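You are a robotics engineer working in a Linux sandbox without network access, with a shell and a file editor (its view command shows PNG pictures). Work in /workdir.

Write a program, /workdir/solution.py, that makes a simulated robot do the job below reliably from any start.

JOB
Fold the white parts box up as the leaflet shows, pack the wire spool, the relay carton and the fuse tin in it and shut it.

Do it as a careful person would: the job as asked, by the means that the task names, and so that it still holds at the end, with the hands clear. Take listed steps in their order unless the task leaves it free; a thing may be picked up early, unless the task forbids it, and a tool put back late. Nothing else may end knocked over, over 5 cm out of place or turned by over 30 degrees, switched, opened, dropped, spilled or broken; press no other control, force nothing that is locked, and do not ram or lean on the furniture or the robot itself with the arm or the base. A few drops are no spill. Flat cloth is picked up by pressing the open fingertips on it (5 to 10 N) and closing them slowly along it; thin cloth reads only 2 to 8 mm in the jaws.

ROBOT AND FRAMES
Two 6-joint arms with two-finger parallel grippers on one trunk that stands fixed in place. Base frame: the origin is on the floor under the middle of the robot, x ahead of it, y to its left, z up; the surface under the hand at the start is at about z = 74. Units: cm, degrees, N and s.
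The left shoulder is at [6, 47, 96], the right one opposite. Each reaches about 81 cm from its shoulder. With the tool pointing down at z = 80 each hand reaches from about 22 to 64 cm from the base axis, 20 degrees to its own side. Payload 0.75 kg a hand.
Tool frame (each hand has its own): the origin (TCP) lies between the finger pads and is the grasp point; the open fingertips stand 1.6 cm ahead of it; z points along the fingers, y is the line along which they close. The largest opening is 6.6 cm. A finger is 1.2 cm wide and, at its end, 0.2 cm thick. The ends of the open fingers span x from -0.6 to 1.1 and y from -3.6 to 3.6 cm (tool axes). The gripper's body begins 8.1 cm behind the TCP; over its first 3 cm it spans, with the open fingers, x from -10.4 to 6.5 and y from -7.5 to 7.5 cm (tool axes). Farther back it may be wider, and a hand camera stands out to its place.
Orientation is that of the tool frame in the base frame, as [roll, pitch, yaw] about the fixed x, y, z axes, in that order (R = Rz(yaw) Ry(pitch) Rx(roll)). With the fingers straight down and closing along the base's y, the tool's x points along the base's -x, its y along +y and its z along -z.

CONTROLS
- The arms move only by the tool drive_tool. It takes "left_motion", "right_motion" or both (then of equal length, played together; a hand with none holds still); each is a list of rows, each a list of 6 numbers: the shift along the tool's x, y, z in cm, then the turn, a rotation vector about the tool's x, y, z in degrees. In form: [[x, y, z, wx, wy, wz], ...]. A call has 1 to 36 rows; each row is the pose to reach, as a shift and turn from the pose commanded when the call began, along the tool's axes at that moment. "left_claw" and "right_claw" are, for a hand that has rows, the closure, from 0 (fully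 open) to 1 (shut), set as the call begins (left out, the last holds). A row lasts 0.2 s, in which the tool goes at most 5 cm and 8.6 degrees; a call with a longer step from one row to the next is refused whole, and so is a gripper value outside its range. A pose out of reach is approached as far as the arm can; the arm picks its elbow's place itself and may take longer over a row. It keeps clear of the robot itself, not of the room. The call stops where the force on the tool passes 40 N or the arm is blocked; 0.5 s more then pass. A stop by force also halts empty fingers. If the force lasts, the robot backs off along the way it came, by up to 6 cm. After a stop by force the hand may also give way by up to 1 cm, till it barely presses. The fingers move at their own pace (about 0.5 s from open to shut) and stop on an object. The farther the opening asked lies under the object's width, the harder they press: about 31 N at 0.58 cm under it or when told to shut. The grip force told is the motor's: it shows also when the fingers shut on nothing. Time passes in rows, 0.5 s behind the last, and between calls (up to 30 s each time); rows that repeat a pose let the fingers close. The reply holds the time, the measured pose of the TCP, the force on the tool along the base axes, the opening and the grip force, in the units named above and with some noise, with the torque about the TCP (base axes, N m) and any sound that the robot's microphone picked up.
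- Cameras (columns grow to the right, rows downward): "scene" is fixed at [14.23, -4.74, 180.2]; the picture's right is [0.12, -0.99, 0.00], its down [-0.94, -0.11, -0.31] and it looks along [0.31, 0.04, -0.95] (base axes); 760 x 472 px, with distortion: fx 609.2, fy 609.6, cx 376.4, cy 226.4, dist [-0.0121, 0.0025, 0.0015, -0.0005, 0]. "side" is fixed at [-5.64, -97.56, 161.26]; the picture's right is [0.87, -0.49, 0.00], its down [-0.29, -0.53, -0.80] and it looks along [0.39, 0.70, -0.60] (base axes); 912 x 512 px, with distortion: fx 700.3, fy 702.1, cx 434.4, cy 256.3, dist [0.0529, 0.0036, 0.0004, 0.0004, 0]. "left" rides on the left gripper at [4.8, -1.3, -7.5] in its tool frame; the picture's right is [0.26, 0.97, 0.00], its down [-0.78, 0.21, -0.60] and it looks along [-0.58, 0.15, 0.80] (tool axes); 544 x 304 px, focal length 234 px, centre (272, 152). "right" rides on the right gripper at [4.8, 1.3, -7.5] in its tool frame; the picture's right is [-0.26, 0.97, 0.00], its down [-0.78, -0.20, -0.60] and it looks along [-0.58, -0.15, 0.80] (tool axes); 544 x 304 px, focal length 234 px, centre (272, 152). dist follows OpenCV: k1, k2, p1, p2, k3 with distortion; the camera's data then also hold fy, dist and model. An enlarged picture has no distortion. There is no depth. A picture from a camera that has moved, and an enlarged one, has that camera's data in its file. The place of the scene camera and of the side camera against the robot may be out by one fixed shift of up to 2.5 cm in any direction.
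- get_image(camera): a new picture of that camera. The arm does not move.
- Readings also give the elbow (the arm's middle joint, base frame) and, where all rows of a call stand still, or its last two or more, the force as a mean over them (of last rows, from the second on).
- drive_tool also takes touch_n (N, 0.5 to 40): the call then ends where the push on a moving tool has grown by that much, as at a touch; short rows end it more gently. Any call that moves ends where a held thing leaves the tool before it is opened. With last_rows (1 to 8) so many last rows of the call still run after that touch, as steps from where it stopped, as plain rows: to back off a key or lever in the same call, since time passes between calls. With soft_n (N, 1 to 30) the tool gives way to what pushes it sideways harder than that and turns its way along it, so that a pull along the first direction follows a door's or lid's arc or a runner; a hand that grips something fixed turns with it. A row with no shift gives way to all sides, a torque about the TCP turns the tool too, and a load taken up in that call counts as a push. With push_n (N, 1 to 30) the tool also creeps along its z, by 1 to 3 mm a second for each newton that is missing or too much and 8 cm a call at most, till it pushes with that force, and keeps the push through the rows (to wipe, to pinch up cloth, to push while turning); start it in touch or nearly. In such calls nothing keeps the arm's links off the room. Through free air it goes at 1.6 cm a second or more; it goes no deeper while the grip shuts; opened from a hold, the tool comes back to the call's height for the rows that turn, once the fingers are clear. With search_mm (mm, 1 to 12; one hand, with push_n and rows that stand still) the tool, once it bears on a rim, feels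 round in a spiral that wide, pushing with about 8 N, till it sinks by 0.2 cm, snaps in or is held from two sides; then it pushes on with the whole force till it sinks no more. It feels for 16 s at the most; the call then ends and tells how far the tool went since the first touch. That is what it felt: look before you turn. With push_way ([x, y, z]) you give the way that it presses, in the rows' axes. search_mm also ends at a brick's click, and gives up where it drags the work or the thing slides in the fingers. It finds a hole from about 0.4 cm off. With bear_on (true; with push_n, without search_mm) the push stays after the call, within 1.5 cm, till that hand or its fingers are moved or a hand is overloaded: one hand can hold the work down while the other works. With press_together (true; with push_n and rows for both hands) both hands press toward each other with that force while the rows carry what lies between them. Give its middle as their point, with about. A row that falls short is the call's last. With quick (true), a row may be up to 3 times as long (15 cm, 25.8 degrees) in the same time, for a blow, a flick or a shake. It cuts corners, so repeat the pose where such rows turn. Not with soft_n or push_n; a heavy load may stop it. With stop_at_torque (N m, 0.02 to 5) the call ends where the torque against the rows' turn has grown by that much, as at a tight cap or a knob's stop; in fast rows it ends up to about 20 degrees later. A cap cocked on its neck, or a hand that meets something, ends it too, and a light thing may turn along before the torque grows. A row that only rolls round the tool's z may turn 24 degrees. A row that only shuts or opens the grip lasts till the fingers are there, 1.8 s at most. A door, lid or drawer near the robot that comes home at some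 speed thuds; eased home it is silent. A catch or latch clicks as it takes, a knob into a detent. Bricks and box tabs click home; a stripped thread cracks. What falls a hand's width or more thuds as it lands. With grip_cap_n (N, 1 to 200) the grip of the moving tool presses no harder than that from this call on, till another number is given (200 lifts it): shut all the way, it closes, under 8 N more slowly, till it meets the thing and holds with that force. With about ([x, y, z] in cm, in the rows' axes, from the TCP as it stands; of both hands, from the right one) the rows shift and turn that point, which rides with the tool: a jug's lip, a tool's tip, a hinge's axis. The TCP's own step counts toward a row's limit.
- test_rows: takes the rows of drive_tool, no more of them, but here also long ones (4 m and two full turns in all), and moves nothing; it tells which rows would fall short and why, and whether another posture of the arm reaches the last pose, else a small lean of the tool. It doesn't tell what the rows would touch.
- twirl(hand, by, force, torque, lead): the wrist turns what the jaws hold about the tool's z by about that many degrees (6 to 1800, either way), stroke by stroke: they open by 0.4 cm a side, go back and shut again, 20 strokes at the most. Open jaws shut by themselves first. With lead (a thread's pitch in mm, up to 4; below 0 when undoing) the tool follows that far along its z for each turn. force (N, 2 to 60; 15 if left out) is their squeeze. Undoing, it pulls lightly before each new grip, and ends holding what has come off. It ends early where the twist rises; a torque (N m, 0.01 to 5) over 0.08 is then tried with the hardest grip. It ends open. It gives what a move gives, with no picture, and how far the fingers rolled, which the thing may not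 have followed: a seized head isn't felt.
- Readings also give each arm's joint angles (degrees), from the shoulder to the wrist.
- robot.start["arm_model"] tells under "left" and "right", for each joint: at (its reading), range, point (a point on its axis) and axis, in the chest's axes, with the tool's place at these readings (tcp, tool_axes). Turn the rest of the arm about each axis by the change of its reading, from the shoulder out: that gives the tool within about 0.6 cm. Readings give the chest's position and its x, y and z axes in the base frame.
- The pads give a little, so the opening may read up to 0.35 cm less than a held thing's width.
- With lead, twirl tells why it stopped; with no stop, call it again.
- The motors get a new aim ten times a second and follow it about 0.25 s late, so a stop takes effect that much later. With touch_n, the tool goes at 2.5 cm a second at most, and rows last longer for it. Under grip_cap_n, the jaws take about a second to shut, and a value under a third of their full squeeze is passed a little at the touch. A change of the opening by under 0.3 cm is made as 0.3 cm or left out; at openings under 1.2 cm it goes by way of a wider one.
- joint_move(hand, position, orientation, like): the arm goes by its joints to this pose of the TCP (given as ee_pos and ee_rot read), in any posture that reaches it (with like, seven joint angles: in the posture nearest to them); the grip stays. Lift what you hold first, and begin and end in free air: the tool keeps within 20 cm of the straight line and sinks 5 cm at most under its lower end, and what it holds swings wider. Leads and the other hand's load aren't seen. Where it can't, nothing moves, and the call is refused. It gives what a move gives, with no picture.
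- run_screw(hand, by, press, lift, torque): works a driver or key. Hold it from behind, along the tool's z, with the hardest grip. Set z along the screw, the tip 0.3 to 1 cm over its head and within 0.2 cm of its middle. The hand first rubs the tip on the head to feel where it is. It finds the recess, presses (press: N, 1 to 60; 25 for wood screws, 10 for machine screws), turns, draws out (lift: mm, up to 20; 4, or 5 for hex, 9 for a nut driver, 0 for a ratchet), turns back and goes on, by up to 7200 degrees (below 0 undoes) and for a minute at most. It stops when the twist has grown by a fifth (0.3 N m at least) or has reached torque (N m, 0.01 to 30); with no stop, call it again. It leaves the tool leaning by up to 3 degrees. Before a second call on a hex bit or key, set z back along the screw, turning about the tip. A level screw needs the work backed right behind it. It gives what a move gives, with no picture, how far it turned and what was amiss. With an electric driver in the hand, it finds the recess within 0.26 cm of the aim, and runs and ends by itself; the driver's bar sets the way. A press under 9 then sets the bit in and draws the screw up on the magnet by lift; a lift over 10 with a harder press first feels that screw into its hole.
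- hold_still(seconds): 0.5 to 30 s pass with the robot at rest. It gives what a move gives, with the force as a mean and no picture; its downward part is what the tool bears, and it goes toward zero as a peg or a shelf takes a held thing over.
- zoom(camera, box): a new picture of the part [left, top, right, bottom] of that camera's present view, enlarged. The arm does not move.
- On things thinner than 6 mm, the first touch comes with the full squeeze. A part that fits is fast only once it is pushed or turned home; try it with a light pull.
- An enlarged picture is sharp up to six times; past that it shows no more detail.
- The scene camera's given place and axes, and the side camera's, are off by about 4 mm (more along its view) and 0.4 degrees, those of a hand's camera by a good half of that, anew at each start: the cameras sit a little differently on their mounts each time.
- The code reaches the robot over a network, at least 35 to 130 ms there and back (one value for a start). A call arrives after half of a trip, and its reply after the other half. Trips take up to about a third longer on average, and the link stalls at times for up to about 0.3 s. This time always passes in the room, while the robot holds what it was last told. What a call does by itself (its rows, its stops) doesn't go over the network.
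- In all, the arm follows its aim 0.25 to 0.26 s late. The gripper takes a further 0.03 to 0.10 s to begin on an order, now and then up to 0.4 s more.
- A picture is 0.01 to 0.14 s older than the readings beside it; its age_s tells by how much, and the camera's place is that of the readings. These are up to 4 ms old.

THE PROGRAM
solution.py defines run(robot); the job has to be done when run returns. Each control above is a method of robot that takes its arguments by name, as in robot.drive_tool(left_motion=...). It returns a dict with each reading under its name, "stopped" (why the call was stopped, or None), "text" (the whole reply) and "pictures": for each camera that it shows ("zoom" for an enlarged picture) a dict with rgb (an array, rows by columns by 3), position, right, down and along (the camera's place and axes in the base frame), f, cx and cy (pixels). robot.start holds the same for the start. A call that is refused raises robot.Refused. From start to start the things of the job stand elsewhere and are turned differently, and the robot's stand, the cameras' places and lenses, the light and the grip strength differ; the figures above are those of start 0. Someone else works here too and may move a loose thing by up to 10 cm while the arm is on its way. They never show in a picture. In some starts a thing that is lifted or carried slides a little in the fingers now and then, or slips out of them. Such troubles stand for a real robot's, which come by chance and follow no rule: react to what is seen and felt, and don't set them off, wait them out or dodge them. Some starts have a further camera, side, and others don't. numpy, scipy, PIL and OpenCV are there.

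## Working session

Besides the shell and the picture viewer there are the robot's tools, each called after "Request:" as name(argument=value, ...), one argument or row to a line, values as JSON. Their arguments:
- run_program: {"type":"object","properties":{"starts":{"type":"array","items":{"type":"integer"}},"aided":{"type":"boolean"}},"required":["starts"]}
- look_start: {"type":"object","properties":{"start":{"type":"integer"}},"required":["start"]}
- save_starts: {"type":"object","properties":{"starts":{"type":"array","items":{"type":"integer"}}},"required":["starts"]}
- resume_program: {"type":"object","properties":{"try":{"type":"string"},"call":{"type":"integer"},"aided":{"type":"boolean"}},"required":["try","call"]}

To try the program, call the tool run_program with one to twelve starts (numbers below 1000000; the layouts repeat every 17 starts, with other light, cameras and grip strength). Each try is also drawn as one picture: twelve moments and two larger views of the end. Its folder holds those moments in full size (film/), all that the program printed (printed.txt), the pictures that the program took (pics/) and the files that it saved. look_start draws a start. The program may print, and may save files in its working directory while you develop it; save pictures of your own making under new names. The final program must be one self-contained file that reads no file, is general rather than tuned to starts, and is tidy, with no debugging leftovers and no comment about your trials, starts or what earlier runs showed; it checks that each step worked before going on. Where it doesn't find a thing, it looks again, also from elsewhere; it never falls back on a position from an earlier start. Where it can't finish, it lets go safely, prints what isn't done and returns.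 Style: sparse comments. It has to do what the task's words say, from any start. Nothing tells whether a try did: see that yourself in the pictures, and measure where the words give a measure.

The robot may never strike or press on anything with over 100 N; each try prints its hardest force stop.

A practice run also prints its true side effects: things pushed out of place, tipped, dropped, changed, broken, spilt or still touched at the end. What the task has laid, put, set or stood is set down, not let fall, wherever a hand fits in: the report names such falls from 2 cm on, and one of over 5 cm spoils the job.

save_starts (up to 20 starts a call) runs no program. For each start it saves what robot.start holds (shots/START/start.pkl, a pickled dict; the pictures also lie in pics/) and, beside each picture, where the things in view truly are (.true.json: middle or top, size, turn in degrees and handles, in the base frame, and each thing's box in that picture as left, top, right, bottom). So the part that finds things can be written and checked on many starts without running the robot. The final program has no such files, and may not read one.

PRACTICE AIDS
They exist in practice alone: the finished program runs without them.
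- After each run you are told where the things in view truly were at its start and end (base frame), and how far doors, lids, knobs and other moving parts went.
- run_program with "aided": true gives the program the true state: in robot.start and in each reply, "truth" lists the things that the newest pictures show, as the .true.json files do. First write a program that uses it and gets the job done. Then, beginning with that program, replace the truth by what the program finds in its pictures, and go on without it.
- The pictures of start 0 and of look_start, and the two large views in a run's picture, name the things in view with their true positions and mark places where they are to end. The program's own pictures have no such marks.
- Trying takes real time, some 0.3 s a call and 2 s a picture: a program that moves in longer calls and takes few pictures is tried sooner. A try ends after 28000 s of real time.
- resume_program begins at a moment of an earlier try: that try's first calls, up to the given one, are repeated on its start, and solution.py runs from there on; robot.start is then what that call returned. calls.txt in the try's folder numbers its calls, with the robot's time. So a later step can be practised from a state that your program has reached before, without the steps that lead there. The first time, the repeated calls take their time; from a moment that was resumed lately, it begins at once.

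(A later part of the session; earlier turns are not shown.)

```bash
cd /workdir; cat src/c_fold.py
```

```text
# ---------------------------------------------------------------- moving about the box

GRIPPER = np.array([(0, 0, -5.5, 2.8), (-0.5, -6, -10.2, 2), (-0.5, 6, -10.2, 2), (5.3, 0, -9.6, 2), (-8.8, 0, -13.1, 2.6),
                    (0, 0, -17, 3), (0, 0, -21.5, 4)])  # balls: x, y, z, radius
ENDS = np.array([(0, -10, CARD), (0, 20, CARD)])


def title(name):
    return name[0] if isinstance(name, tuple) else name


def clearance(M):
    """How far the gripper keeps from the robot's stand and the side wall, and from where the leaflet may lean."""
    x, y, z = apply(M, GRIPPER[:, :3]).T
    fixed = np.minimum(np.hypot(np.maximum(x - 17, 0), np.maximum(z - 83.3, 0)), 60.5 - y)
    return (fixed - GRIPPER[:, 3]).min(), (61 + 0.35 * (z - TABLE) - x - GRIPPER[:, 3]).min()


def upright(arm, points, jaws):
    """The steepest hand that reaches all the points; its pose at the first."""
    out = unit((np.mean(points, axis=0) - arm.shoulder) * [1, 1, 0])
    for lean in range(0, 50, 3):
        fingers = out * sin(lean) - Z * cos(lean)
        poses = [hand(p + Z * up, fingers, jaws) for p in points for up in (0, 8)]
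        if all(arm.posture(M) is not None and clearance(M)[0] > 0 for M in poses):
            return poses[0]
    raise Failed(f"the {arm.name} hand cannot reach {np.round(points[0], 1)}")


def parked(arm):
    return hand([26, 46 * arm.side, TABLE + 28], -Z, Y)


class Bench:
    """The two hands at the box. The front hand is the one at its front wall, the rear hand the one at its lid."""

    def __init__(self, robot):
        self.rig = Rig(robot)
        self.eyes = Eyes(self.rig)
        self.box, self.angles = np.eye(4), {panel.name: 0.0 for panel in PANELS}
        self.front, self.rear = self.rig.arms

    def set_box(self, M):
        lid_left = M[1, 1] > 0
        self.box = M @ np.diag([-1 if lid_left else 1, 1, 1, 1])
        self.front, self.rear = self.rig.arms[::-1] if lid_left else self.rig.arms

    def station(self, x, y):
        """The box square to the robot, y off the middle towards the front hand."""
        return pose(np.diag([-1, self.rear.side, 1]), [x, y * self.front.side, TABLE])

    def world(self, M):
        return self.box @ M @ np.diag([1, np.sign(np.linalg.det(self.box)), 1, 1])

    def way(self, vector):
        return self.box[:3, :3] @ vector

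    def go(self, arm, way, **options):
        self.rig.move({arm: way}, **options)

    def wait(self, seconds):
        self.rig.call("hold_still", seconds=seconds)

    def rise(self, arm, height, opening=None):
        M = arm.goal
        if M[2, 3] < TABLE + height - 0.5:
            self.go(arm, [M, shift(0, 0, TABLE + height - M[2, 3]) @ M], opening=opening)

    def come(self, arm, M, height=9.0, opening=None):
        """Brings the hand over M."""
        self.rise(arm, height)
        self.rig.travel(arm, shift(0, 0, max(TABLE + height - M[2, 3], 0)) @ M, opening)

    def park(self, *arms):
        for arm in arms or self.rig.arms:
            if norm(arm.goal - parked(arm)) > 0.01:
                self.come(arm, parked(arm), 12, JAWS)

    def other(self, arm):
        return self.front if arm is self.rear else self.rear

    def hold(self, arm, x, y, lean=30.0, z=CARD, force=15, gap=JAWS):
        """Presses the card down with two open fingertips, the hand leaning away from the other one."""
        away = 1 if arm is self.rear else -1
        M = self.world(hand([x, y, z + 0.55 * sin(lean)], [0, -away * sin(lean), -cos(lean)], -away * X))
        if norm((M - arm.goal) * [6, 6, 6, 1]) < 1 and arm.load.any():
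            return
        if norm(M - arm.goal) < 6:
            self.let_go(arm, 1.5)
        else:
            self.come(arm, M, 9, gap)
        self.go(arm, [shift(0, 0, 1.2) @ M], opening=gap, step=1.5)
        self.go(arm, [M, pressing(M, force / 2), pressing(M, force)], step=1.5)

    def let_go(self, arm, height):
        M = arm.tip()
        self.go(arm, [M, M, shift(0, 0, height) @ M])

    def across(self, y, z, roll, x=0.0):
        """A hand whose jaws close in the y-z plane; a positive roll points its fingers towards the lid."""
        return self.world(hand([x, y, z], [0, sin(roll), -cos(roll)], [0, -cos(roll), -sin(roll)]))

    def off(self, box):
        """How far the box's ends lie from those of the given pose."""
        return norm(apply(self.box, ENDS) - apply(box, ENDS), axis=1).max()

    def look(self, arm=None, *names, angles=None):
        """Finds the box anew and measures the named hinges, with the scene camera and that hand's."""
        views = [self.eyes.scene(apply(self.box, [0, 6, 0]), 50)] + ([self.eyes.hand(arm)] if arm else [])
        before, (_, box, angles) = self.box, locate(views, self.box, angles or self.angles, names)
        if DEBUG: box, angles = dev_look(self, views, names, box, angles)
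        if box is None:
            raise Failed("the box was lost from view")
        self.box = box
        self.angles.update({name: angles[name] for name in names})
        if self.off(before) > 2.5 and any(arm.load.any() for arm in self.rig.arms):
            raise Failed("the box moved under the hand")

    def expect(self, name, least):
        if self.angles[name] < least:
            raise Failed(f"the {title(name)} is folded by only {self.angles[name]:.0f} degrees")

    def feel(self, arm, name):
        if arm.opening < 0.08:
            raise Failed(f"the {title(name)} is not in the fingers")

    def pinch(self, arm, name, force):
        self.go(arm, [arm.goal] * 7, opening=0, cap=force)
        self.feel(arm, name)


# ---------------------------------------------------------------- folding

LOCKED = {"front wall": 90, "wall top": 87, "inner wall": 93, ("side", 1): 89, ("side", -1): 89,
          ("front ear", 1): 90, ("front ear", -1): 90}
SPRUNG = {"front wall": 51, "wall top": 34, "inner wall": 71}  # rolled over and let go before the tabs hold
SHUT = {"back wall": 90, "lid": 90, "flap": 90, ("wing", 1): 90, ("wing", -1): 90}
AJAR = [{"back wall": 49, "lid": lid, "flap": flap, ("wing", 1): 98, ("wing", -1): 98}  # let go before the flap holds
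        for lid, flap in ((30, 66), (46, 66), (52, 0))]


class Folding(Bench):
    def drag(self, target):
        """Slides the blank to the target pose under the fingertips of both hands."""
        start = self.box
        turn = rotvec(target[:3, :3] @ start[:3, :3].T)[2]
        stages = [moved(start, *(target - start)[:2, 3] * t, turn * t) for t in ramp(0, 1, 0.1)]
        holds = {}
        for arm, spot in zip((self.front, self.rear), ENDS):
            points = [apply(B, spot) for B in stages]
            holds[arm] = upright(arm, points, np.cross(Z, points[0] - arm.shoulder))
            self.come(arm, holds[arm], 8, opening=0)
        self.look()
        if self.off(start) > 1:
            return
        self.rig.move({arm: [shift(0, 0, 1) @ M, M, pressing(M, 10), pressing(M, 10)] for arm, M in holds.items()}, step=1.5)
        ways = {}
        for arm, M in holds.items():
            spot = apply(inv(start), arm.tip()[:3, 3])
            points = np.array([apply(B, spot) for B in stages])
            ways[arm] = [(pose(M[:3, :3], p), np.r_[4.0 * unit(d + 1e-9) - 10 * Z, 0, 0, 0])
                         for p, d in zip(points[1:], np.diff(points, axis=0))]
        self.rig.move(ways, step=1.0)
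        self.rig.move({arm: [pressing(arm.tip(), 4), arm.tip(), shift(0, 0, 8) @ arm.tip()] for arm in holds})
        self.box = target
        self.look()

    def raise_panel(self, arm, name, hinge, out, width, facing, enough=16, goal=None, least_lean=0):
        """Picks a flat panel's edge up and, with a goal, bends the panel over to that angle.

        One fingertip stands on the card inside the hinge while the other takes the edge and the hand
        rolls inwards. The crease keeps part of that, so the next stroke takes the edge higher on the pad."""
        hinge, along = np.array([*hinge, 0.0]), np.cross(out, Z)
        own = np.sign(along @ (apply(inv(self.box), arm.shoulder) - hinge))
        gap = min(width + 1.3, JAWS)
        span = gap - 0.45
        foot = np.array([width - span, CARD])

        def face(angle, radius=width):
            return np.array([radius * cos(angle) + 0.15 * sin(angle), 0.15 + radius * sin(angle) - 0.15 * cos(angle)])

        def fingers(middle, roll):
            down = (out * sin(roll) - Z * cos(roll)) * cos(lean) - along * own * sin(lean)
            p = hinge + out * middle[0] + Z * (middle[1] + 0.55 * sin(lean))
            return self.world(hand(p, down, (out * cos(roll) + Z * sin(roll)) * facing))

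        def standing(roll, gap, force=0, push=0):
            M = fingers(foot + ray(roll) * gap / 2, roll)
            load = pressing(M, force, -gap / 2 * np.sign(M[:3, 1] @ self.way(out)))[1]
            return (M, load - np.r_[push * self.way(out), 0, 0, 0]) if force else M

        for lean in range(least_lean, 32, 2):
            if arm.room([shift(0, 0, z) @ standing(-3, gap) for z in (9, -0.5)] + [standing(44, 6)]) > 3:
                break
        self.come(arm, standing(-2.8, gap), 9, gap)
        self.go(arm, [shift(0, 0, 3) @ standing(-2.8, gap)])
        self.look(arm, name)
        for stroke in range(6):
            if self.angles[name] > enough:
                break
            level, roll, push = (-2, 38, 3) if stroke else (-2.8, 28, 6)
            self.go(arm, [shift(0, 0, 0.6) @ standing(level, gap)] + [standing(level, gap, f) for f in (0, 10, 20, 20)], step=1.5)
            self.go(arm, [standing(r, span, 20, min(2 * (r - level), push)) for r in ramp(level, 1.5, 0.35)], opening=width - 0.35, cap=12)
            self.go(arm, [standing(r, span - r * 0.012, 20, push) for r in ramp(2, roll, 2)])
            self.wait(3)
            eased = min(arm.opening + 0.4, gap)
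            self.go(arm, [standing(roll, eased, 6)], opening=eased)
            self.go(arm, [standing(roll, gap, 3)] * 2, opening=gap)
            self.go(arm, [shift(0, 0, 0.3) @ standing(r, gap) for r in ramp(roll, 0, 6)])
            self.angles[name] += 6
            self.look(arm, name)
        else:
            raise Failed(f"the {title(name)} could not be picked up")
        if goal is None:
            return
        way = [fingers(foot + [gap / 2, 0.3], 0)]
        for a in ramp(12, goal, 6):
            pad = face(a) - [0, 1.1] if a < 90 else face(a, width - 1.1) + [0.1 * (sin(a) - 1), 0]
            pad[1] = max(pad[1], 0.25)
            way.append((fingers(pad - [gap / 2, 0], 0), np.r_[self.way(Z * cos(a) - out * sin(a)) * a * 0.018, 0, 0, 0]))
        self.go(arm, way)
        self.wait(10)
        back = [M for M, _ in way[:0:-1]][:int((goal - 70) / 6)]
        self.go(arm, back + [shift(0, 0, 4) @ back[-1]])
        self.angles[name] = 0.56 * goal

    def fold_ear(self, arm, name, goal=148):
        """Takes an ear by its upper edge and turns it about its hinge."""
        x, y = name[1], 1 if name[0] == "back ear" else -1

        def held(angle, facing=None):
            radial = np.array([-x * sin(angle), y * cos(angle), 0])
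            return self.world(hand([8.65 * x, 7.32 * y, 3.6] + radial * 3.4, -Z, np.cross(Z, radial) * (facing or way_round)))

        way_round = max((1, -1), key=lambda f: arm.room([held(a, f) for a in ramp(0, goal, 20)]))
        self.come(arm, held(0), 9, 4.0)
        self.look(arm, name)
        first = self.angles[name]
        self.go(arm, [shift(0, 0, 4) @ held(first), shift(*self.way(X) * x * 0.5) @ held(first)])
        self.go(arm, [held(first)])
        self.pinch(arm, name, 15)
        self.go(arm, [held(a) for a in ramp(first, goal, 6)], turn=7)
        self.wait(10)
        self.feel(arm, name)
        self.go(arm, [held(a) for a in ramp(goal, 90, 6)], turn=7)
        self.go(arm, [held(90)] * 2 + [shift(0, 0, 5) @ held(90)], opening=2.5)
        self.angles[name] = 0.59 * goal
        self.go(arm, [arm.goal] * 2, opening=JAWS)
        self.look(arm, name)

    def roll_front(self):
        """Brings the front wall upright, rolls the inner wall over and clamps the two together."""
        arm, x = self.front, -4.5

        def arc(angle):
            return np.array([-7.65, 0]) + max(9.6 - angle * 0.02, 8.9) * np.array([-cos(angle), sin(angle)])

        def rolled(angle):
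            return np.array([-7.68 + 4.0 * sin(angle) - 0.15 * cos(angle), 6.1 + 4.0 * cos(angle) + 0.15 * sin(angle)])

        def inner(point, roll, gap, push=(0, 0)):
            M = self.across(*(point - ray(roll) * gap / 2), roll, x)
            force = self.way([0, *push])
            return M, np.r_[force, np.cross(apply(self.box, [x, *point]) - M[:3, 3], force)]

        def outer(point, roll, gap):
            return self.across(*(point + ray(roll) * gap / 2), roll, x)

        if self.angles["front wall"] < 25:
            self.rise(arm, 5)
            self.go(arm, [self.across(-21.5, 5, 35, x), self.across(-21, 1.0, 35, x)], opening=0, cap=200)
            self.go(arm, [self.across(y, 0.6, 35, x) for y in (-19.5, -17.4)] + [inner(arc(a), 35, 0) for a in ramp(10, 45, 5)], step=1.0)
            self.go(arm, [arm.goal] * 3, opening=JAWS)
            self.go(arm, [inner(arc(a), 35, JAWS, (2, 0)) for a in ramp(68, 106, 4)])
            self.go(arm, [inner(rolled(a), np.interp(a, (50, 110), (35, 0)), JAWS, (1, -5)) for a in ramp(50, 110, 3)])
        else:
            self.come(arm, outer((-15, 3.2), 48, JAWS), 12, JAWS)
            self.go(arm, [outer((y, 3.2), 48, JAWS) for y in (-15, -8)], step=1.0)
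            for roll, gap, z in ((38, 5.6, 3.5), (26, 4.9, 3.9), (13, 4.5, 4.3)):
                self.go(arm, [outer((-8.1, z), roll, gap)], opening=gap, turn=4)
        self.angles.update(SPRUNG)
        self.go(arm, [inner(rolled(a), 0, 4.3, (0, -5)) for a in (114, 118, 122, 126)], opening=4.3)
        way = [self.across(np.interp(t, (0, 1), (-6.4, -7.35)), np.interp(t, (0, 1), (3.4, 1.3)), 0, x) for t in ramp(0, 1, 0.1)]
        self.go(arm, [pressing(M, 4) for M in way], opening=0, cap=12)
        self.go(arm, [pressing(way[-1], 3)] * 4, opening=0, cap=200)
        if DEBUG: show(self, 'clamped', arm, ['side'])
        if arm.opening < 0.55:
            raise Failed("the inner wall was not rolled over")

    def press_front(self):
        """Presses the rolled edge down while the eased clamp slides down the wall, so that the tabs click home."""
        rear, front = self.rear, self.front
        grip = self.across(-7.33, 0, 0, -4.5)
        for force, y in ((29, -6.8), (33, -6.6), (33, -7.0), (33, -6.8)):
            clamp = shift(0, 0, front.tip()[2, 3] - TABLE) @ grip
            self.go(front, [clamp])
            self.let_go(rear, 9 if rear.goal[2, 3] < TABLE + 3 else 4)
            self.look(angles={**self.angles, **LOCKED})
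            M = self.world(hand([6.0, y, 5.65], [-0.25, -0.45, -1], -X))
            self.come(rear, M, 9, 0)
            self.go(rear, [shift(0, 0, 1) @ M, M, pressing(M, 8)], step=1.0)
            self.go(front, [clamp] * 4, opening=0, cap=9)
            self.go(rear, [pressing(M, f) for f in (18, 25, force, force)])
            self.go(front, [pressing(clamp, f) for f in (8, 8, 14, 14, 20, 20)])
            if DEBUG: show(self, 'slid', front, ['side'])
            self.go(front, [front.tip()] * 4, opening=1.5)
            if self.rig.clicks:
                self.angles.update(LOCKED)
                return self.let_go(rear, 4)
            self.go(front, [shift(0, 0, 2.2) @ grip] * 2)
            self.go(front, [front.goal] * 4, opening=0, cap=200)
        raise Failed("the tabs did not click")

    def slide(self, target):
        """Slides the tray to the target pose by its front wall."""
        arm = self.front
        M = self.across(-7.33, 2.5, 0, -4.5)
        self.park(self.rear)
        if norm(M - arm.goal) > 2.5:
            self.come(arm, M, 9, 3)
        self.go(arm, [M], step=1.5)
        self.pinch(arm, "front wall", 200)
        self.go(arm, [pressing(M, 3), pressing(target @ inv(self.box) @ M, 3)], step=1.0, turn=2)
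        self.box = target
        self.go(arm, [arm.goal] * 3 + [shift(0, 0, 6) @ arm.goal], opening=3)
        self.look()

    def under(self, y, z):
        """The rear hand leaning back, with the upper corners of its fingertips at (y, z)."""
        return self.world(hand([0, y + 0.55 * cos(50), z - 0.55 * sin(50)], [0, -sin(50), -cos(50)], -X))

    def raise_back(self):
        """Gets under the raised flap and swings the lid up until the back wall stands."""
        arm = self.rear
        self.come(arm, self.under(33.5, 1.1), 8, 3)
        way = [self.under(33.5, 1.1), self.under(30.8, 1.1)]
        for a in ramp(4, 100, 4):
            way.append(self.under(*([7.66, 0] + np.interp(a, (4, 40, 100), (23.1, 21.5, 19)) * ray(a))))
        self.go(arm, way, step=1.5)
        self.wait(10)
        if DEBUG: show(self, 'back up', arm, ['side'])
        self.go(arm, way[:9:-1] + [shift(*self.way(Y) * 4) @ way[10]])
        self.angles["back wall"] = 43
        self.look(arm, "back wall", "lid", "flap")

    def fold_wing(self, x, goal=150):
        """Takes the wing on side x by its end and turns it about its hinge."""
        arm, wall, lid, first = self.rear, self.angles["back wall"], self.angles["lid"], self.angles["wing", x]

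        def held(angle, wall, facing=None, back=0):
            along, normal = np.r_[0, ray(wall + lid)], np.r_[0, ray(wall + lid + 90)]
            radial = x * X * cos(angle) + normal * sin(angle)
            tilt = np.interp(angle, (30, 130), (4, 25))
            fingers = -along * cos(tilt) - radial * sin(tilt)
            point = np.r_[8.21 * x, [7.66, 0.15] + 5.3 * ray(wall)] + along * 10.9 + radial * 3.1
            return self.world(hand(point - fingers * back, fingers, np.cross(along, radial) * (facing or way_round)))

        def path(steep, facing=None):
            return [held(first, w, facing) for w in ramp(wall, steep, 5)] + [held(a, steep, facing) for a in ramp(first, goal, 6)]

        steep, way_round = max(((w - lid, f) for w in (55, 65, 75) for f in (1, -1)),
                               key=lambda c: arm.room([held(first, wall, c[1], 5)] + path(*c)))
        self.come(arm, held(first, wall, back=5), 20, 5)
        self.go(arm, [held(first, wall, back=5), held(first, wall)], step=1.5)
        self.pinch(arm, "wing", 20)
        self.go(arm, path(steep), turn=7)
        self.wait(10)
        self.feel(arm, "wing")
        self.go(arm, [held(a, steep) for a in ramp(goal, 90, 6)] + [held(90, w) for w in ramp(steep, wall, 5)], turn=7)
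        self.go(arm, [held(90, wall)] * 2 + [held(90, wall, back=10)], opening=2.5)
        self.go(arm, [arm.goal] * 2, opening=JAWS)
        self.angles.update({("wing", x): 0.58 * goal, "flap": -2})
        self.look(arm, "back wall", "lid", ("wing", x))

    def fold_flap(self, goal=112):
        """Takes the flap and lays the lid back while turning the flap up."""
        self.look(None, "flap")
        arm, wall, lid = self.rear, self.angles["back wall"], self.angles["lid"]
        slope = wall + lid + self.angles["flap"]

        def held(wall, lid, slope, back=0):
            point = [7.66, 0.15] + 5.3 * ray(wall) + 14.3 * ray(wall + lid) + (3.0 + back) * ray(slope)
            return self.across(*point, slope - 90)

        self.come(arm, held(wall, lid, slope, 5), 20, 5)
        self.go(arm, [held(wall, lid, slope, 5), held(wall, lid, slope)], step=1.5)
        self.pinch(arm, "flap", 20)
        self.go(arm, [held(wall * (1 - t), lid * (1 - t), slope + (goal - slope) * t) for t in ramp(0, 1, 0.06)])
        self.wait(10)
        self.feel(arm, "flap")
        self.go(arm, [held(0, 0, a) for a in ramp(goal, 75, 6)])
        self.go(arm, [arm.goal] * 2 + [held(0, 0, 75, 6)], opening=4)
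        self.angles.update({"back wall": 0, "lid": 0, "flap": 0.58 * goal})
        self.look(arm, "back wall", "flap")

    def crease_wing(self, x, goal=166, start=80):
        """Pushes the upright wing on side x over with one fingertip and holds it there."""
        arm, out, name = self.rear, X * x, ("wing", x)
        hinge = np.array([8.21 * x, 21.5, 0.15])
        raised = max(apply(placed(self.angles)["lid"], hinge)[2] - 0.15, 0)

        def pushing(angle, facing=None):
            normal = out * sin(angle) - Z * cos(angle)
            point = hinge + 3.4 * (out * cos(angle) + Z * sin(angle)) + 0.15 * normal + Z * np.interp(angle, (110, 150), (raised, 0))
            return self.world(hand(point - out * 1.2, -Z, out * (facing or way_round))), np.r_[self.way(normal) * -3, 0, 0, 0]

        way_round = max((1, -1), key=lambda f: arm.room([pushing(a, f)[0] for a in (start, goal)]))
        self.come(arm, pushing(start)[0], 9 + raised, 5)
        self.go(arm, [pushing(start)[0]], step=1.5)
        self.go(arm, [pushing(start)[0]] * 2 + [pushing(a) for a in ramp(start, goal, 5)], opening=2.4)
        self.wait(10)
        way = [pushing(a)[0] for a in ramp(goal, start, 6)]
        self.go(arm, way + [shift(0, 0, 6) @ way[-1]], opening=5)
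        self.angles[name] = 0.59 * goal
        self.look(arm, name)

    def lift_lid(self):
        """Lifts the lid by its flap, so that it stays off the table."""
        arm, flap = self.rear, self.angles["flap"] + 4

        def held(wall):
            return self.across(*([7.66, 0.15] + 19.6 * ray(wall) + 3.0 * ray(wall + flap)), wall + flap - 90)

        self.come(arm, held(0), 9, 4)
        self.go(arm, [held(0) @ shift(0, 0, -4), held(0)], step=1.5)
        self.pinch(arm, "flap", 20)
        self.go(arm, [held(a) for a in ramp(0, 56, 4)])
        self.wait(8)
        self.go(arm, [held(a) for a in ramp(56, 20, 4)])
        self.go(arm, [arm.goal] * 3 + [arm.goal @ shift(0, 0, -5)], opening=4)
        self.angles["back wall"] = 16
        self.look(arm, "back wall", "lid", "flap")

    def on_lid(self, wall, lid, radius):
        """The rear hand's fingertips on the outside of the lid."""
        slope = wall + lid
        point = [7.66, 0.15] + 5.3 * ray(wall) + radius * ray(slope)
        point += ray(slope - 90) * (0.15 + 0.55 * abs(sin(slope - 130)))
        return self.world(hand([0, *point], [0, -sin(50), -cos(50)], -X))

    def on_flap(self, lid, flap, radius):
        """The front hand's fingertips on the outside of the flap."""
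        slope = 90 + lid + flap
        point = [7.66, 5.45] + 14.3 * ray(90 + lid) + radius * ray(slope)
        point += ray(slope - 90) * (0.15 + 0.55 * abs(sin(slope - 220)))
        return self.world(hand([0, *point], [0, sin(40), -cos(40)], X))

    def close_lid(self):
        """The rear hand swings the lid over and down while the front hand tucks the flap in."""
        front, rear = self.front, self.rear

        def check():
            if (rear.tip() - rear.goal)[2, 3] > 0.8:
                raise Failed("the lid does not go down")

        self.come(rear, self.under(31, 1.4), 14, 3)
        way = [self.under(31, 1.4), self.under(25.8, 1.4)]
        for a in ramp(8, 70, 4):
            way.append(self.under(*([7.66, 0] + np.interp(a, (8, 45, 70), (18.2, 17.5, 14.5)) * ray(a))))
        way += [self.on_lid(w, 10, r) for w, r in zip(ramp(70, 90, 4), np.linspace(9, 7, 6))]
        self.go(rear, way + [self.on_lid(90, a, 7) for a in ramp(12, 56, 3.5)], step=1.5)
        if DEBUG: show(self, 'closing', rear, ['side'])
        check()
        self.go(front, [shift(*self.way(by)) @ front.tip() for by in ([0, 0, 0], [0, 0, 0.6], [0, -4, 2], [0, -4, 7])])
        self.angles.update({"back wall": 90, "lid": 51})
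        self.look(front, "lid", "flap")
        self.go(front, [self.on_flap(56, a, 3.2) for a in ramp(45, 115, 5)])
        if DEBUG: show(self, 'flap pushed', front, ['side'])
        part = ramp(56, 80, 1.5)
        flaps, radii = np.interp(part, (74, 80), (115, 102)), np.interp(part, (72, 80), (3.2, 1.4))
        self.rig.move({rear: [self.on_lid(90, a, 7) for a in part], front: list(map(self.on_flap, part, flaps, radii))})
        if DEBUG: show(self, 'tucked', front, ['side'])
        check()
        self.go(front, [shift(*self.way([0, -4, 3])) @ front.goal])
        self.go(rear, [self.on_lid(90, a, 7) for a in ramp(80, 90, 2)] + [pressing(self.on_lid(90, 90, 7), 2)] * 3)
        if DEBUG: show(self, 'pressed', rear, ['side'])
        check()
        self.wait(10)
        self.let_go(rear, 12)
        self.angles.update(SHUT)
```

```bash
cd /workdir; cat src/d_job.py
```

```text
# ---------------------------------------------------------------- the job

SPARE = [(48, 47), (58, 47), (59, 38)]  # places for things that lie in the way, on either side


class Job(Folding):
    def __init__(self, robot):
        super().__init__(robot)
        self.things = things()

    def calibrate(self):
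        for arm in self.rig.arms:
            self.rig.place(arm, parked(arm))
        seen, views = self.eyes.find_blank(), []
        for arm in self.rig.arms:
            for joints in LOOKS:
                self.rig.travel(arm, arm.fk(joints + arm.offset), JAWS)
                views.append(self.eyes.hand(arm))
            self.park(arm)
        again = self.eyes.find_blank()
        still = seen is not None and again is not None and norm(again - seen) < 0.3
        box = self.eyes.calibrate(seen, views) if still else None
        if box is None:
            raise Failed("the flat box was not found")
        self.eyes.settle_scene(box, again)
        self.set_box(box)

    def nearest(self, thing):
        return self.rig.arms[int(thing.pose[1, 3] < 0)]

    def others(self, thing):
        """Where the other things lie; those that are packed go with the box."""
        return [other.pose[:3, 3] if other.seat is None else apply(self.box, other.seat)
                for other in self.things if other is not thing and other.pose is not None]

    def sight(self, thing, views, step=0.1, avoid=()):
        """The thing's pose on the table or on the box, or None; each view comes with a middle and a reach."""
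        avoid = self.others(thing) + list(avoid)
        finds = [(*thing.find(view, middle, reach, step, avoid), view) for view, middle, reach in views]
        if DEBUG: thing.score = max(find[0] for find in finds)
        for score, found, view in sorted(finds, key=lambda find: -find[0]):
            found = found if score > 0.35 else thing.blot(view, self.box)
            if found is not None:
                return found if thing.round else thing.trim(view, found)
        return None

    def search(self, wanted, avoid=()):
        """Looks for the things with the scene camera, then with the hands' cameras."""
        def rounds():
            self.park()
            yield [(self.eyes.scene(middle, 60), middle, 34) for middle in np.array([(45, 30, TABLE), (45, -30, TABLE)])]
            for arm in self.rig.arms[::-1]:
                for x, y in ((32, 42), (46, 42), (46, 24), (32, 24), (38, 6)):
                    spot = np.array([x, y * arm.side, TABLE])
                    self.come(arm, upright(arm, [spot + 22 * Z], Y), 22, JAWS)
                    yield [(self.eyes.hand(arm), spot + 6 * X, 20)]
                self.park(arm)

        for thing in wanted:
            thing.pose = None
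        for views in rounds():
            for thing in wanted[::-1]:
                if thing.pose is None:
                    thing.pose = self.sight(thing, views, 0.2, avoid)
            if all(thing.pose is not None for thing in wanted):
                return
        raise Failed("not found: " + ", ".join(thing.name for thing in wanted if thing.pose is None))

    def over(self, M, top):
        """The pose M of a thing, lifted no higher than it needs to pass a box of that height."""
        x, y, _ = apply(inv(self.box), M[:3, 3])
        gap = np.hypot(max(abs(x) - 9, 0), max(abs(y - 10) - 18, 0))
        return pose(M[:3, :3], [*M[:2, 3], TABLE + max(np.interp(gap, (6, 10), (top + 1.5, 3)), 3)])

    def plan(self, arm, thing, targets, leans):
        """The best way of the hand from its grasp of the thing to one of the targets, or None."""
        best, top = (0, None), highest(self.angles)
        for lean in leans:
            grip = hand([0, 0, 0.45], [sin(lean), 0, -cos(lean)], -Y)
            for flip in range(0, 360, 30 if thing.round else 180):
                start = thing.pose @ about(np.zeros(3), Z, flip)
                for target in targets:
                    turn = rotvec(target[:3, :3] @ start[:3, :3].T)[2]
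                    for turn in (turn, turn - 360 * np.sign(turn)):
                        over = [self.over(moved(start, *(target - start)[:2, 3] * t, turn * t), top) for t in ramp(0, 1, 0.07)]
                        way = [M @ grip for M in [shift(0, 0, 8) @ start, start] + over + [target]]
                        fixed, back = np.min([clearance(M) for M in way[1:]], axis=0)
                        room = min(arm.room(way) - 3, 20)
                        score = 100 + room + 4 * min(back, 0) - 0.05 * abs(turn) - 0.2 * abs(lean - 20)
                        if room > 0 and fixed > 1 and score > best[0]:
                            best = score, way[1:]
        return best[1]

    def pull(self, arm, thing):
        """Slides a thing that no grasp suits towards the middle of the hand's reach."""
        start = apply(thing.pose, Z * thing.size[2])
        end = start + 8 * unit([42 - start[0], 38 * arm.side - start[1], 0])
        M = upright(arm, [start, end], np.cross(Z, start - arm.shoulder))
        self.come(arm, M, 8, 0)
        self.go(arm, [shift(0, 0, 1) @ M, M, pressing(M, 6), pressing(pose(M[:3, :3], end), 6)], step=1.0)
        self.let_go(arm, 8)
        self.search([thing])

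    def approach(self, thing, targets, leans):
        """Brings a hand over the thing and sights it; returns the hand and its way, which is None if no grasp serves."""
        sighted, empty = False, []
        for _ in range(6):
            if thing.pose is None:
                self.search([thing], empty)
            arm, place = self.nearest(thing), thing.pose[:3, 3]
            self.park(self.other(arm))
            way = self.plan(arm, thing, targets, leans)
            self.come(arm, way[0] if way else upright(arm, [place + 12 * Z], np.cross(Z, place - arm.shoulder)), 8.5, JAWS)
            if sighted:
                return arm, way
            if DEBUG: before = thing.pose
            thing.pose = self.sight(thing, [(self.eyes.hand(arm), place, 5)])
            if thing.pose is None:
                self.come(arm, upright(arm, [place + [-7, 0, 18]], Y), 18)
                thing.pose = self.sight(thing, [(self.eyes.hand(arm), place, 12)])
            if DEBUG: dev_thing(self, thing, before)
            if thing.pose is None:
                empty.append(place)
            sighted = thing.pose is not None and norm(thing.pose[:3, 3] - place) < 1.5
        raise Failed(f"the {thing.name} does not lie still")

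    def carry(self, thing, targets, leans):
        """Takes the thing to one of the target poses; returns a view of it there, or None if no grasp serves."""
        arm, way = self.approach(thing, targets, leans)
        if way is None:
            return None

        def held():
            return abs(arm.opening + 0.15 - thing.size[1]) < 0.5

        def release(M):
            self.rig.carrying = False
            self.go(arm, [M] * 3, opening=thing.size[1] + 0.9, cap=200)
            self.go(arm, [shift(0, 0, 8.5) @ M], step=2.0)
            self.go(arm, [arm.goal] * 3, opening=JAWS)

        thing.pose = None
        self.go(arm, [shift(0, 0, 2.8) @ way[0]], step=1.5)
        self.go(arm, [way[0]], step=0.5, touch_n=20)
        self.go(arm, [way[0]] * 7, opening=0, cap=20)
        if DEBUG: show(self, 'grasped', arm, [])
        if not held():
            raise Failed(f"the {thing.name} was not grasped well")
        self.rig.carrying = True
        try:
            self.go(arm, way[1:-1], step=3.5)
            self.go(arm, [way[-2], shift(0, 0, 1) @ way[-1], way[-1], way[-1]], step=1.5)
        except Failed:
            self.wait(1)
            if held():
                self.come(arm, way[0])
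                self.go(arm, [way[0]], step=1.5)
                release(way[0])
            raise
        if DEBUG: show(self, 'set down', arm, [])
        if not held():
            raise Failed(f"the {thing.name} slipped")
        release(way[-1])
        return self.eyes.hand(arm)

    def set_aside(self, thing):
        arm = self.nearest(thing)
        spots = [np.array([x, y * arm.side, TABLE]) for x, y in SPARE]
        spot = max(spots, key=lambda p: min([9] + [norm(other - p) for other in self.others(thing)]))
        view = self.carry(thing, [pose(rot(Z, turn), spot) for turn in (-30, 0, 30)], (0, 10, 20, 30, 40))
        if view:
            thing.pose = self.sight(thing, [(view, spot, 3)])
        else:
            self.pull(self.nearest(thing), thing)

    def in_the_way(self, thing):
        if thing.pose is None:
            self.search([thing])
        x, y = thing.pose[0, 3], thing.pose[1, 3] * self.rear.side
        return x < 57 and -33 < y < 42 or x < 45 and y > 0

    def clear(self):
        self.search(self.things)
        for thing in self.things:
            for _ in range(3):
                if self.in_the_way(thing):
                    self.set_aside(thing)

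    def bring(self, x, y, tolerance, means):
        target = self.station(x, y)
        for _ in range(6):
            if self.off(target) < tolerance:
                return
            means(target)
        raise Failed("the box could not be slid into place")

    def steady(self, lean=30):
        """Holds the tray down at its place for the work on its back and lid."""
        self.bring(37, -3, 2.5, self.slide)
        self.hold(self.front, 0, -6.95, lean, z=5.65, force=18, gap=3)

    def side_up(self, x):
        name = ("side", x)
        if self.angles[name] < 79:
            self.bring(*((34, 5) if x < 0 else (40.5, 4)), 1.2, self.drag)
            self.hold(self.rear, -1.5 * x, 6.5)
            self.raise_panel(self.front, name, (8.65 * x, -5), X * x, 5.35, -x, goal=154, least_lean=4)
            ears = [("front ear", x), ("back ear", x)]
            self.angles.update(dict.fromkeys(ears, -10))
            self.look(self.front, *ears, name)
            self.let_go(self.rear, 3)
            self.expect(name, 79)

    def front_ear_in(self, x):
        self.bring(40.5, 4, 3, self.drag)
        self.hold(self.rear, 0, 10)
        self.fold_ear(self.front, ("front ear", x), 148)
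        self.expect(("front ear", x), 70)

    def front_wall_up(self):
        if self.rig.clicks:
            return self.angles.update(LOCKED)
        flat = self.angles["front wall"] < 25
        if flat:
            self.bring(40.5, 4, 3, self.drag)
        self.hold(self.rear, 0, 4, force=20)
        if flat:
            self.raise_panel(self.front, "inner wall", (0, -13.5), -Y, 5.35, 1)
        self.roll_front()
        self.press_front()

    def back_ear_in(self, x):
        self.steady()
        self.fold_ear(self.rear, ("back ear", x), 155)
        self.expect(("back ear", x), 66)

    def back_wall_up(self):
        self.steady()
        if self.angles["back wall"] + self.angles["lid"] < 10:
            self.raise_panel(self.rear, "flap", (0, 27.26), Y, 4.6, -1, enough=24)
        self.raise_back()
        self.expect("back wall", 25)

    def wing_in(self, x):
        self.steady()
        self.fold_wing(x)
        self.expect(("wing", x), 70)

    def flap_in(self):
        self.steady()
        self.fold_flap()
        self.expect("flap", 52)

    def wing_past_upright(self, x):
        self.steady()
        self.crease_wing(x)
        self.expect(("wing", x), 88)

    def berth(self, thing, arm):
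        """The thing's place in the box, unless another one has come to lie there."""
        along = self.way(Y) * self.rear.side
        across = np.cross(along, Z)
        places = [thing.berth] + [(x, y) for x in (-3.3, 3.3) for y in (-3, 3)]
        spots = [apply(self.box, [0, 0.3, CARD]) + x * across + y * along for x, y in places]
        room = [min([6] + [norm(other - spot) for other in self.others(thing)]) for spot in spots]
        return pose(np.column_stack([-arm.side * along, arm.side * across, Z]), spots[np.argmax(room)] + 2 * Z * (max(room) < 5))

    def pack(self, thing):
        for _ in range(6):
            self.park()
            self.look()
            if thing.pose is None:
                self.search([thing])
            seat = apply(inv(self.box), thing.pose[:3, 3])
            if (np.abs(seat[:2]) < [8, 7]).all():
                thing.seat = seat
                return
            self.bring(37, -3, 6, self.slide)
            target = self.berth(thing, self.nearest(thing))
            view = self.carry(thing, [target], (20,))
            if not view:
                self.set_aside(thing)
            elif thing.shows(view, target):
                thing.pose = target
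        raise Failed(f"the {thing.name} is not in the box")

    def shut(self):
        if self.angles["flap"] < 35:
            self.flap_in()
        self.park()
        self.look()
        self.steady(44)  # leaning back, out of the flap's way
        if self.angles["back wall"] < 12:
            self.lift_lid()
        self.close_lid()
        self.park()
        self.survey()
        self.expect("back wall", 78)
        self.expect("lid", 82)
        top = apply(self.box, lattice(ramp(-6.5, 6.5, 0.2), ramp(-5, 6, 0.2), 5.6))
        if self.eyes.scene(top.mean((0, 1)), 30).coloured(top) > 0.03:
            raise Failed("the box's contents still show")

    def steps(self):
        return ([("finding the box", self.calibrate), ("making room", self.clear)] +
                [("sides up", partial(self.side_up, x)) for x in (-1, 1)] +
                [("front ears in", partial(self.front_ear_in, x)) for x in (1, -1)] +
                [("front wall up and locked", self.front_wall_up)] +
                [("back ears in", partial(self.back_ear_in, x)) for x in (-1, 1)] +
                [("back wall up", self.back_wall_up)] +
                [("wings in", partial(self.wing_in, x)) for x in (-1, 1)] + [("flap in", self.flap_in)] +
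                [("wings creased", partial(self.wing_past_upright, x)) for x in (-1, 1)] +
                [(f"{thing.name} packed", partial(self.pack, thing)) for thing in self.things] +
                [("lid shut", self.shut)])

    def withdraw(self):
        """Lets go and takes both hands away, the one that holds the box last."""
        self.rig.carrying = False
        for arm in sorted(self.rig.arms, key=lambda arm: arm.load.any()):
            for back in (5, 0, 0):
                arm.resume()
                try:
                    self.go(arm, [arm.goal] * 2, opening=min(arm.opening + 1.2, JAWS), cap=200)
                    if back and arm.goal[2, 3] < TABLE + 22:
                        self.go(arm, [arm.goal @ shift(0, 0, -back)])
                    self.park(arm)
                    self.rig.place(arm, parked(arm))
                    break
                except Failed as trouble:
                    print(f"While withdrawing, {trouble}.")

    def survey(self):
        """Finds the box and its loose hinges anew: where it was, else anywhere, else from above with either hand's camera."""
        def views():
            yield self.eyes.scene(apply(self.box, [0, 6, 0]), 60), self.box
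            whole = self.eyes.scene()
            starts = [pose(self.box[:3, :3], [x, y, TABLE]) for x in (29, 47) for y in range(-36, 37, 18)]
            _, rough, _ = max((locate([whole], start, self.angles, []) for start in starts), key=lambda find: find[0])
            if rough is not None:
                yield self.eyes.scene(apply(rough, [0, 6, 0]), 60), rough
            for arm in self.rig.arms:
                self.come(arm, upright(arm, [np.array([40, 8 * arm.side, TABLE + 26])], Y), 26, JAWS)
                view = self.eyes.hand(arm)
                self.park(arm)
                yield view, self.box

        loose = [name for name, angle in self.angles.items()
                 if name in ("back wall", "lid") or angle < 75 and name not in ("base", "wall top")]
        guesses = [self.angles] + [{**self.angles, **lid} for lid in AJAR + [SHUT] if self.angles["lid"] > 20]
        for view, start in views():
            _, box, angles = max((locate([view], start, guess, loose) for guess in guesses), key=lambda find: find[0])
            if DEBUG: box, angles = dev_look(self, [view], loose, box, angles)
            if box is not None:
                self.box, self.angles = box, angles
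                return
        raise Failed("the box was not found again")

    def attempt(self, step):
        for left in range(5, -1, -1):
            try:
                return step()
            except Failed as trouble:
                if DEBUG: log('RETRY', self.rig.n, trouble)
                self.withdraw()
                if not left:
                    raise
                print(f"Trying again: {trouble}.")
                if step != self.calibrate:
                    self.survey()


def run(robot):
    job = Job(robot)
    steps = job.steps()
    for k, (_, step) in enumerate(steps):
        try:
            job.attempt(step)
        except Failed as trouble:
            print(f"Stopped: {trouble}. Not done:", ", ".join(dict.fromkeys(what for what, _ in steps[k:])))
            return
    print("The box is folded, packed and shut.")
```

```bash
cd /workdir; cp /tmp/final_v1.py solution.py; cp -r src /tmp/src_v1; cat src/a_core.py
```

```text
"""Folds a roll-end mailer box with two arms, packs three things in it and shuts it."""
import re
from functools import partial

import cv2
import numpy as np
from numpy.linalg import inv, norm
from scipy.ndimage import map_coordinates
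from scipy.optimize import least_squares
from scipy.spatial import ConvexHull
from scipy.spatial.transform import Rotation

TABLE = 74.0
JAWS = 6.6
X, Y, Z = np.eye(3)


class Failed(Exception):
    pass


# ---------------------------------------------------------------- poses

def unit(v):
    return np.asarray(v, float) / norm(v)


def sin(deg):
    return np.sin(np.radians(deg))


def cos(deg):
    return np.cos(np.radians(deg))


def ray(deg):
    return np.array([cos(deg), sin(deg)])


def rot(axis, deg):
    return cv2.Rodrigues(unit(axis) * np.radians(deg))[0]


def rotvec(R):
    return Rotation.from_matrix(R).as_rotvec(degrees=True)


def pose(R, p):
    M = np.eye(4)
    M[:3, :3], M[:3, 3] = R, p
    return M


def shift(x, y, z):
    return pose(np.eye(3), [x, y, z])


def about(p, axis, deg):
    R = rot(axis, deg)
    return pose(R, p - R @ p)


def apply(M, points):
    return np.asarray(points, float) @ M[:3, :3].T + M[:3, 3]


def blend(A, B, t):
    turn = Rotation.from_rotvec(rotvec(A[:3, :3].T @ B[:3, :3]) * t, degrees=True).as_matrix()
    return pose(A[:3, :3] @ turn, A[:3, 3] * (1 - t) + B[:3, 3] * t)


def hand(point, fingers, jaws):
    """Fingertip pose; the hand's camera lies on the side jaws x fingers."""
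    z = unit(fingers)
    y = unit(jaws - z * (z @ jaws))
    return pose(np.column_stack([np.cross(y, z), y, z]), point)


def nudged(M, by):
    return M @ pose(cv2.Rodrigues(np.radians(by[3:]))[0], by[:3])


def fit(misses, start, doubt, scale):
    """Least squares in which misses beyond scale count little and each value is held near zero by its doubt."""
    def residuals(values):
        m = misses(values)
        return np.r_[np.sign(m) * scale * np.sqrt(np.log1p((m / scale) ** 2)), values / doubt]

    return least_squares(residuals, start, x_scale=doubt, ftol=1e-4, max_nfev=15).x


def ramp(a, b, step):
    return np.linspace(a, b, int(np.ceil(abs(b - a) / step)) + 1)


# ---------------------------------------------------------------- arms

TIP = shift(0, 0, 1.6)
UNTIP = shift(0, 0, -1.6)
UPPER, ELBOW_SET, FORE, WRIST = 30.0, 5.95, 30.0, 19.97 + 1.6
LOW = np.array([-172, -100, 17, -172, -102, -172])
HIGH = np.array([172, 68, 170, 172, 122, 172])
STIFF = np.array([1.5, 4.8, 4.2, 0.4, 0.9, 0.25])  # N m per degree
PLAY = np.array([0.22, 0.58, 0.48, 0.17, 0.15, 0.24])  # degrees


class Arm:
    """Poses are true fingertip poses; offsets, sag, friction and load are fed forward."""

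    def __init__(self, name, reading):
        self.name = name
        self.side = 1 if name == "left" else -1
        self.sign = np.array([-1, 1, 1, -1, 1, -1]) if name == "left" else np.ones(6)
        self.shoulder = np.array([6, 47.0 * self.side, 96])
        self.base = np.eye(4)
        self.offset = np.zeros(6)
        self.bias = np.zeros(6)
        self.take(reading)
        self.resume()

    def take(self, reading):
        angles = np.array(reading[self.name + "_joint angles"])[[0, 1, 3, 4, 5, 6]]
        R = Rotation.from_euler("xyz", reading[self.name + "_ee_rot"], degrees=True).as_matrix()
        self.read = pose(R, reading[self.name + "_ee_pos"])
        fine = self.ik(self.base @ self.read @ TIP, angles)
        self.joints = fine if fine is not None and np.abs(fine - angles).max() < 0.3 else angles
        if DEBUG: self.force = np.array(reading[self.name + "_ft_force"])
        self.opening = reading[self.name + "_opening"]

    def stay(self):
        """After a stop the robot holds the arm where it is."""
        self.command = self.chain(self.joints - self.sag(self.joints)[0])[0] @ UNTIP

    def resume(self):
        self.stay()
        self.recalibrated()
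        self.load = np.zeros(6)
        self.way = np.zeros(6)

    def recalibrated(self):
        self.goal = self.tip()
        self.aim = self.joints + self.offset

    def chain(self, q):
        """The fingertips' pose and the joints' points and axes, as the robot reckons them."""
        a = q * self.sign
        R1 = rot(Z, a[0])
        R2 = R1 @ rot(Y, a[1])
        R3 = R2 @ rot(Y, a[2])
        R4 = R3 @ rot(Z, a[3])
        R5 = R4 @ rot(Y, a[4])
        elbow = self.shoulder + R2 @ [ELBOW_SET, 0, UPPER]
        wrist = elbow + R3[:, 2] * FORE
        points = np.array([self.shoulder, self.shoulder, elbow, wrist, wrist, wrist])
        axes = np.array([Z, R2[:, 1], R3[:, 1], R4[:, 2], R5[:, 1], R5[:, 2]]) * self.sign[:, None]
        return pose(R5 @ rot(Z, a[5]), wrist + R5[:, 2] * WRIST), points, axes

    def fk(self, q):
        return self.base @ self.chain(q)[0]

    def ik(self, M, near=None):
        """The joints for M nearest to the given ones; with none given, the wrist bends the usual way."""
        M = inv(self.base) @ M
        w = M[:3, 3] - M[:3, 2] * WRIST - self.shoulder
        upper = np.hypot(UPPER, ELBOW_SET)
        c = (w @ w - upper ** 2 - FORE ** 2) / (2 * upper * FORE)
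        if abs(c) > 1:
            return None
        bend, kink = np.arccos(c), np.arctan2(ELBOW_SET, UPPER)
        lift = np.arctan2(np.hypot(w[0], w[1]), w[2]) - np.arctan2(FORE * np.sin(bend), upper + FORE * c)
        a = np.degrees([np.arctan2(w[1], w[0]), lift - kink, bend + kink])
        W = (rot(Z, a[0]) @ rot(Y, a[1] + a[2])).T @ M[:3, :3]
        options = []
        for s in (1, -1):
            b = np.degrees([np.arctan2(s * W[1, 2], s * W[0, 2]), s * np.arccos(np.clip(W[2, 2], -1, 1)),
                            np.arctan2(s * W[2, 1], -s * W[2, 0])])
            q = np.r_[a, b] * self.sign
            if near is None:
                return q
            q[[3, 5]] += 360 * np.round((near - q)[[3, 5]] / 360)
            options.append(q)
        return min(options, key=lambda q: np.abs(q - near).sum())

    def posture(self, M):
        q = self.ik(M)
        return q if self.allows(q, 2) else None

    def allows(self, q, margin=0):
        return q is not None and (q - self.offset > LOW + margin).all() and (q - self.offset < HIGH - margin).all()

    def room(self, way):
        """The least distance in degrees from a joint's limit or a straight wrist along the way."""
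        q, least = self.posture(way[0]), np.inf
        for M in way:
            q = None if q is None else self.ik(M, q)
            if q is None:
                return -np.inf
            least = min(least, (q - self.offset - LOW).min(), (HIGH - q + self.offset).min(), q[4] - 12)
        return least

    def tip(self):
        return self.fk(self.joints + self.offset)

    def sag(self, q):
        M, p, axes = self.chain(q)
        masses = [((p[1] + p[2]) / 2, 0.9, 1), ((p[2] + p[3]) / 2, 0.8, 2),
                  (p[3] + M[:3, 2] * 4, 0.25, 4), (apply(M, [-2.5, 0, -13.6]), 0.6, 5)]
        g = np.array([sum(np.cross(c - p[j], -0.0981 * m * Z) @ axes[j] for c, m, k in masses if k >= j)
                      for j in range(6)])
        return g * [0, 0.13, 0.16, 0.7, 0.4, 0] + [0, 0.35, 0, 0, 0, 0], PLAY + [0, 0.08 * (g[1] - 6), 0, 0, 0, 0]

    def order(self, M, load):
        """The pose to command next so that the fingertips come to M and exert the wrench load."""
        q = self.ik(M, self.aim)
        if not self.allows(q):
            raise Failed(f"the {self.name} hand cannot reach {M[:3, 3].round(1)}")
        _, p, axes = self.chain(q)
        torque = ((np.cross(M[:3, 3] - p, load[:3]) + load[3:]) * axes).sum(1) / 100
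        aim = q + torque / STIFF
        self.way = np.clip(self.way + (aim - self.aim) / 0.12, -1, 1)
        self.aim, self.goal, self.load = aim, M, load
        sag, play = self.sag(q)
        return self.chain(aim - self.offset - sag - self.bias + play * self.way)[0] @ UNTIP


def pressing(M, force, finger=0.0):
    """A waypoint that presses down on the table, with the fingertip at finger along the jaws."""
    push = -force * Z
    return M, np.r_[push, np.cross(M[:3, 1] * finger, push)]


def bridge(A, B, least=1):
    """Commands from A to B that keep within a row's limits."""
    count = max(int(max(norm(B[:3, 3] - A[:3, 3]) / 4.9, norm(rotvec(A[:3, :3].T @ B[:3, :3])) / 8.5)) + 1, least)
    return [blend(A, B, (i + 1) / count) for i in range(count)]


class Rig:
    def __init__(self, robot):
        self.robot = robot
        self.arms = [Arm(name, robot.start) for name in ("left", "right")]
        self.clicks = 0
        self.carrying = False

    def call(self, control, **arguments):
        try:
            reply = getattr(self.robot, control)(**arguments)
        except self.robot.Refused as refusal:
            raise Failed(f"{control} was refused: {refusal}") from None
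        if "left_ee_pos" in reply:
            for arm in self.arms:
                arm.take(reply)
        self.clicks += "".join(re.findall("heard:.*", reply["text"])).count("click")
        return reply

    def place(self, arm, M):
        """Goes to M by the joints, which also fixes the commanded pose."""
        arm.aim = arm.posture(M)
        arm.way = np.sign(arm.aim - arm.joints - arm.offset)
        command = arm.order(M, np.zeros(6))
        like = np.insert(arm.aim, 2, 0)
        angles = Rotation.from_matrix(command[:3, :3]).as_euler("xyz", degrees=True)
        self.call("joint_move", hand=arm.name, position=command[:3, 3].tolist(), orientation=angles.tolist(),
                  like=like.tolist())
        arm.command = command

    def rows(self, arm, way, step, turn):
        commands = []
        for point in way:
            M, load = point if isinstance(point, tuple) else (point, np.zeros(6))
            A, before = arm.goal, arm.load
            n = int(max(norm(M[:3, 3] - A[:3, 3]) / step,
                        norm(rotvec(A[:3, :3].T @ M[:3, :3])) / turn) + 0.999) or 1
            for t in np.arange(1, n + 1) / n:
                C = arm.order(blend(A, M, t), before + (load - before) * t)
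                commands += bridge(commands[-1] if commands else arm.command, C)
        return commands

    def move(self, ways, opening=None, cap=None, step=3.0, turn=6.0, **more):
        """Leads the arms through their waypoints together."""
        plans = {arm: self.rows(arm, way, step, turn) for arm, way in ways.items()}
        count, first = max(len(plan) for plan in plans.values()), 0
        while first < count:
            arguments = dict(more) if cap is None else dict(more, grip_cap_n=cap)
            for arm, plan in plans.items():
                part = (plan + plan[-1:] * count)[first:min(first + 36, count)]
                steps = [inv(arm.command) @ C for C in part]
                arguments[arm.name + "_motion"] = [[*S[:3, 3].tolist(), *rotvec(S[:3, :3]).tolist()] for S in steps]
                arm.command = part[-1]
                if opening is not None and arm in ways:
                    arguments[arm.name + "_claw"] = float(np.clip(1 - opening / JAWS, 0, 1))
            reply = self.call("drive_tool", **arguments)
            stopped = reply["stopped"] or ("out of reach" if "out of reach" in reply["text"] else None)
            row = re.search(r"row (\d+)", stopped or "")
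            if row and "left the tool" in stopped and not self.carrying:
                first += min(int(row[1]), len(part))
                for arm in self.arms:
                    plan = plans.get(arm, [arm.command])
                    rest = plan[min(first, len(plan) - 1):]
                    arm.stay()
                    plans[arm] = bridge(arm.command, rest[0], 3) + rest[1:]
                count, first = max(len(plan) for plan in plans.values()), 0
            elif stopped:
                for arm in self.arms:
                    arm.resume()
                raise Failed(f"the move was stopped: {stopped}")
            else:
                first += 36

    def travel(self, arm, M, opening=None):
        """Goes straight to M through free air, turning the hand the way its joints allow."""
        first, last = arm.ik(arm.goal, arm.aim), arm.posture(M)
        if last is None:
            raise Failed(f"the {arm.name} hand cannot reach {M[:3, 3].round(1)}")
        way = []
        for t in ramp(0, 1, 10 / max(np.abs(last - first).max(), 1))[1:]:
            W = arm.fk(first + (last - first) * t)
            straight = pose(W[:3, :3], arm.goal[:3, 3] * (1 - t) + M[:3, 3] * t)
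            way.append(straight if arm.allows(arm.ik(straight, first + (last - first) * t), 1) else W)
        self.move({arm: way}, opening, step=4.0, turn=7.0)
        arm.bias += 0.4 * np.clip(arm.joints + arm.offset - arm.aim, -0.6, 0.6)
```

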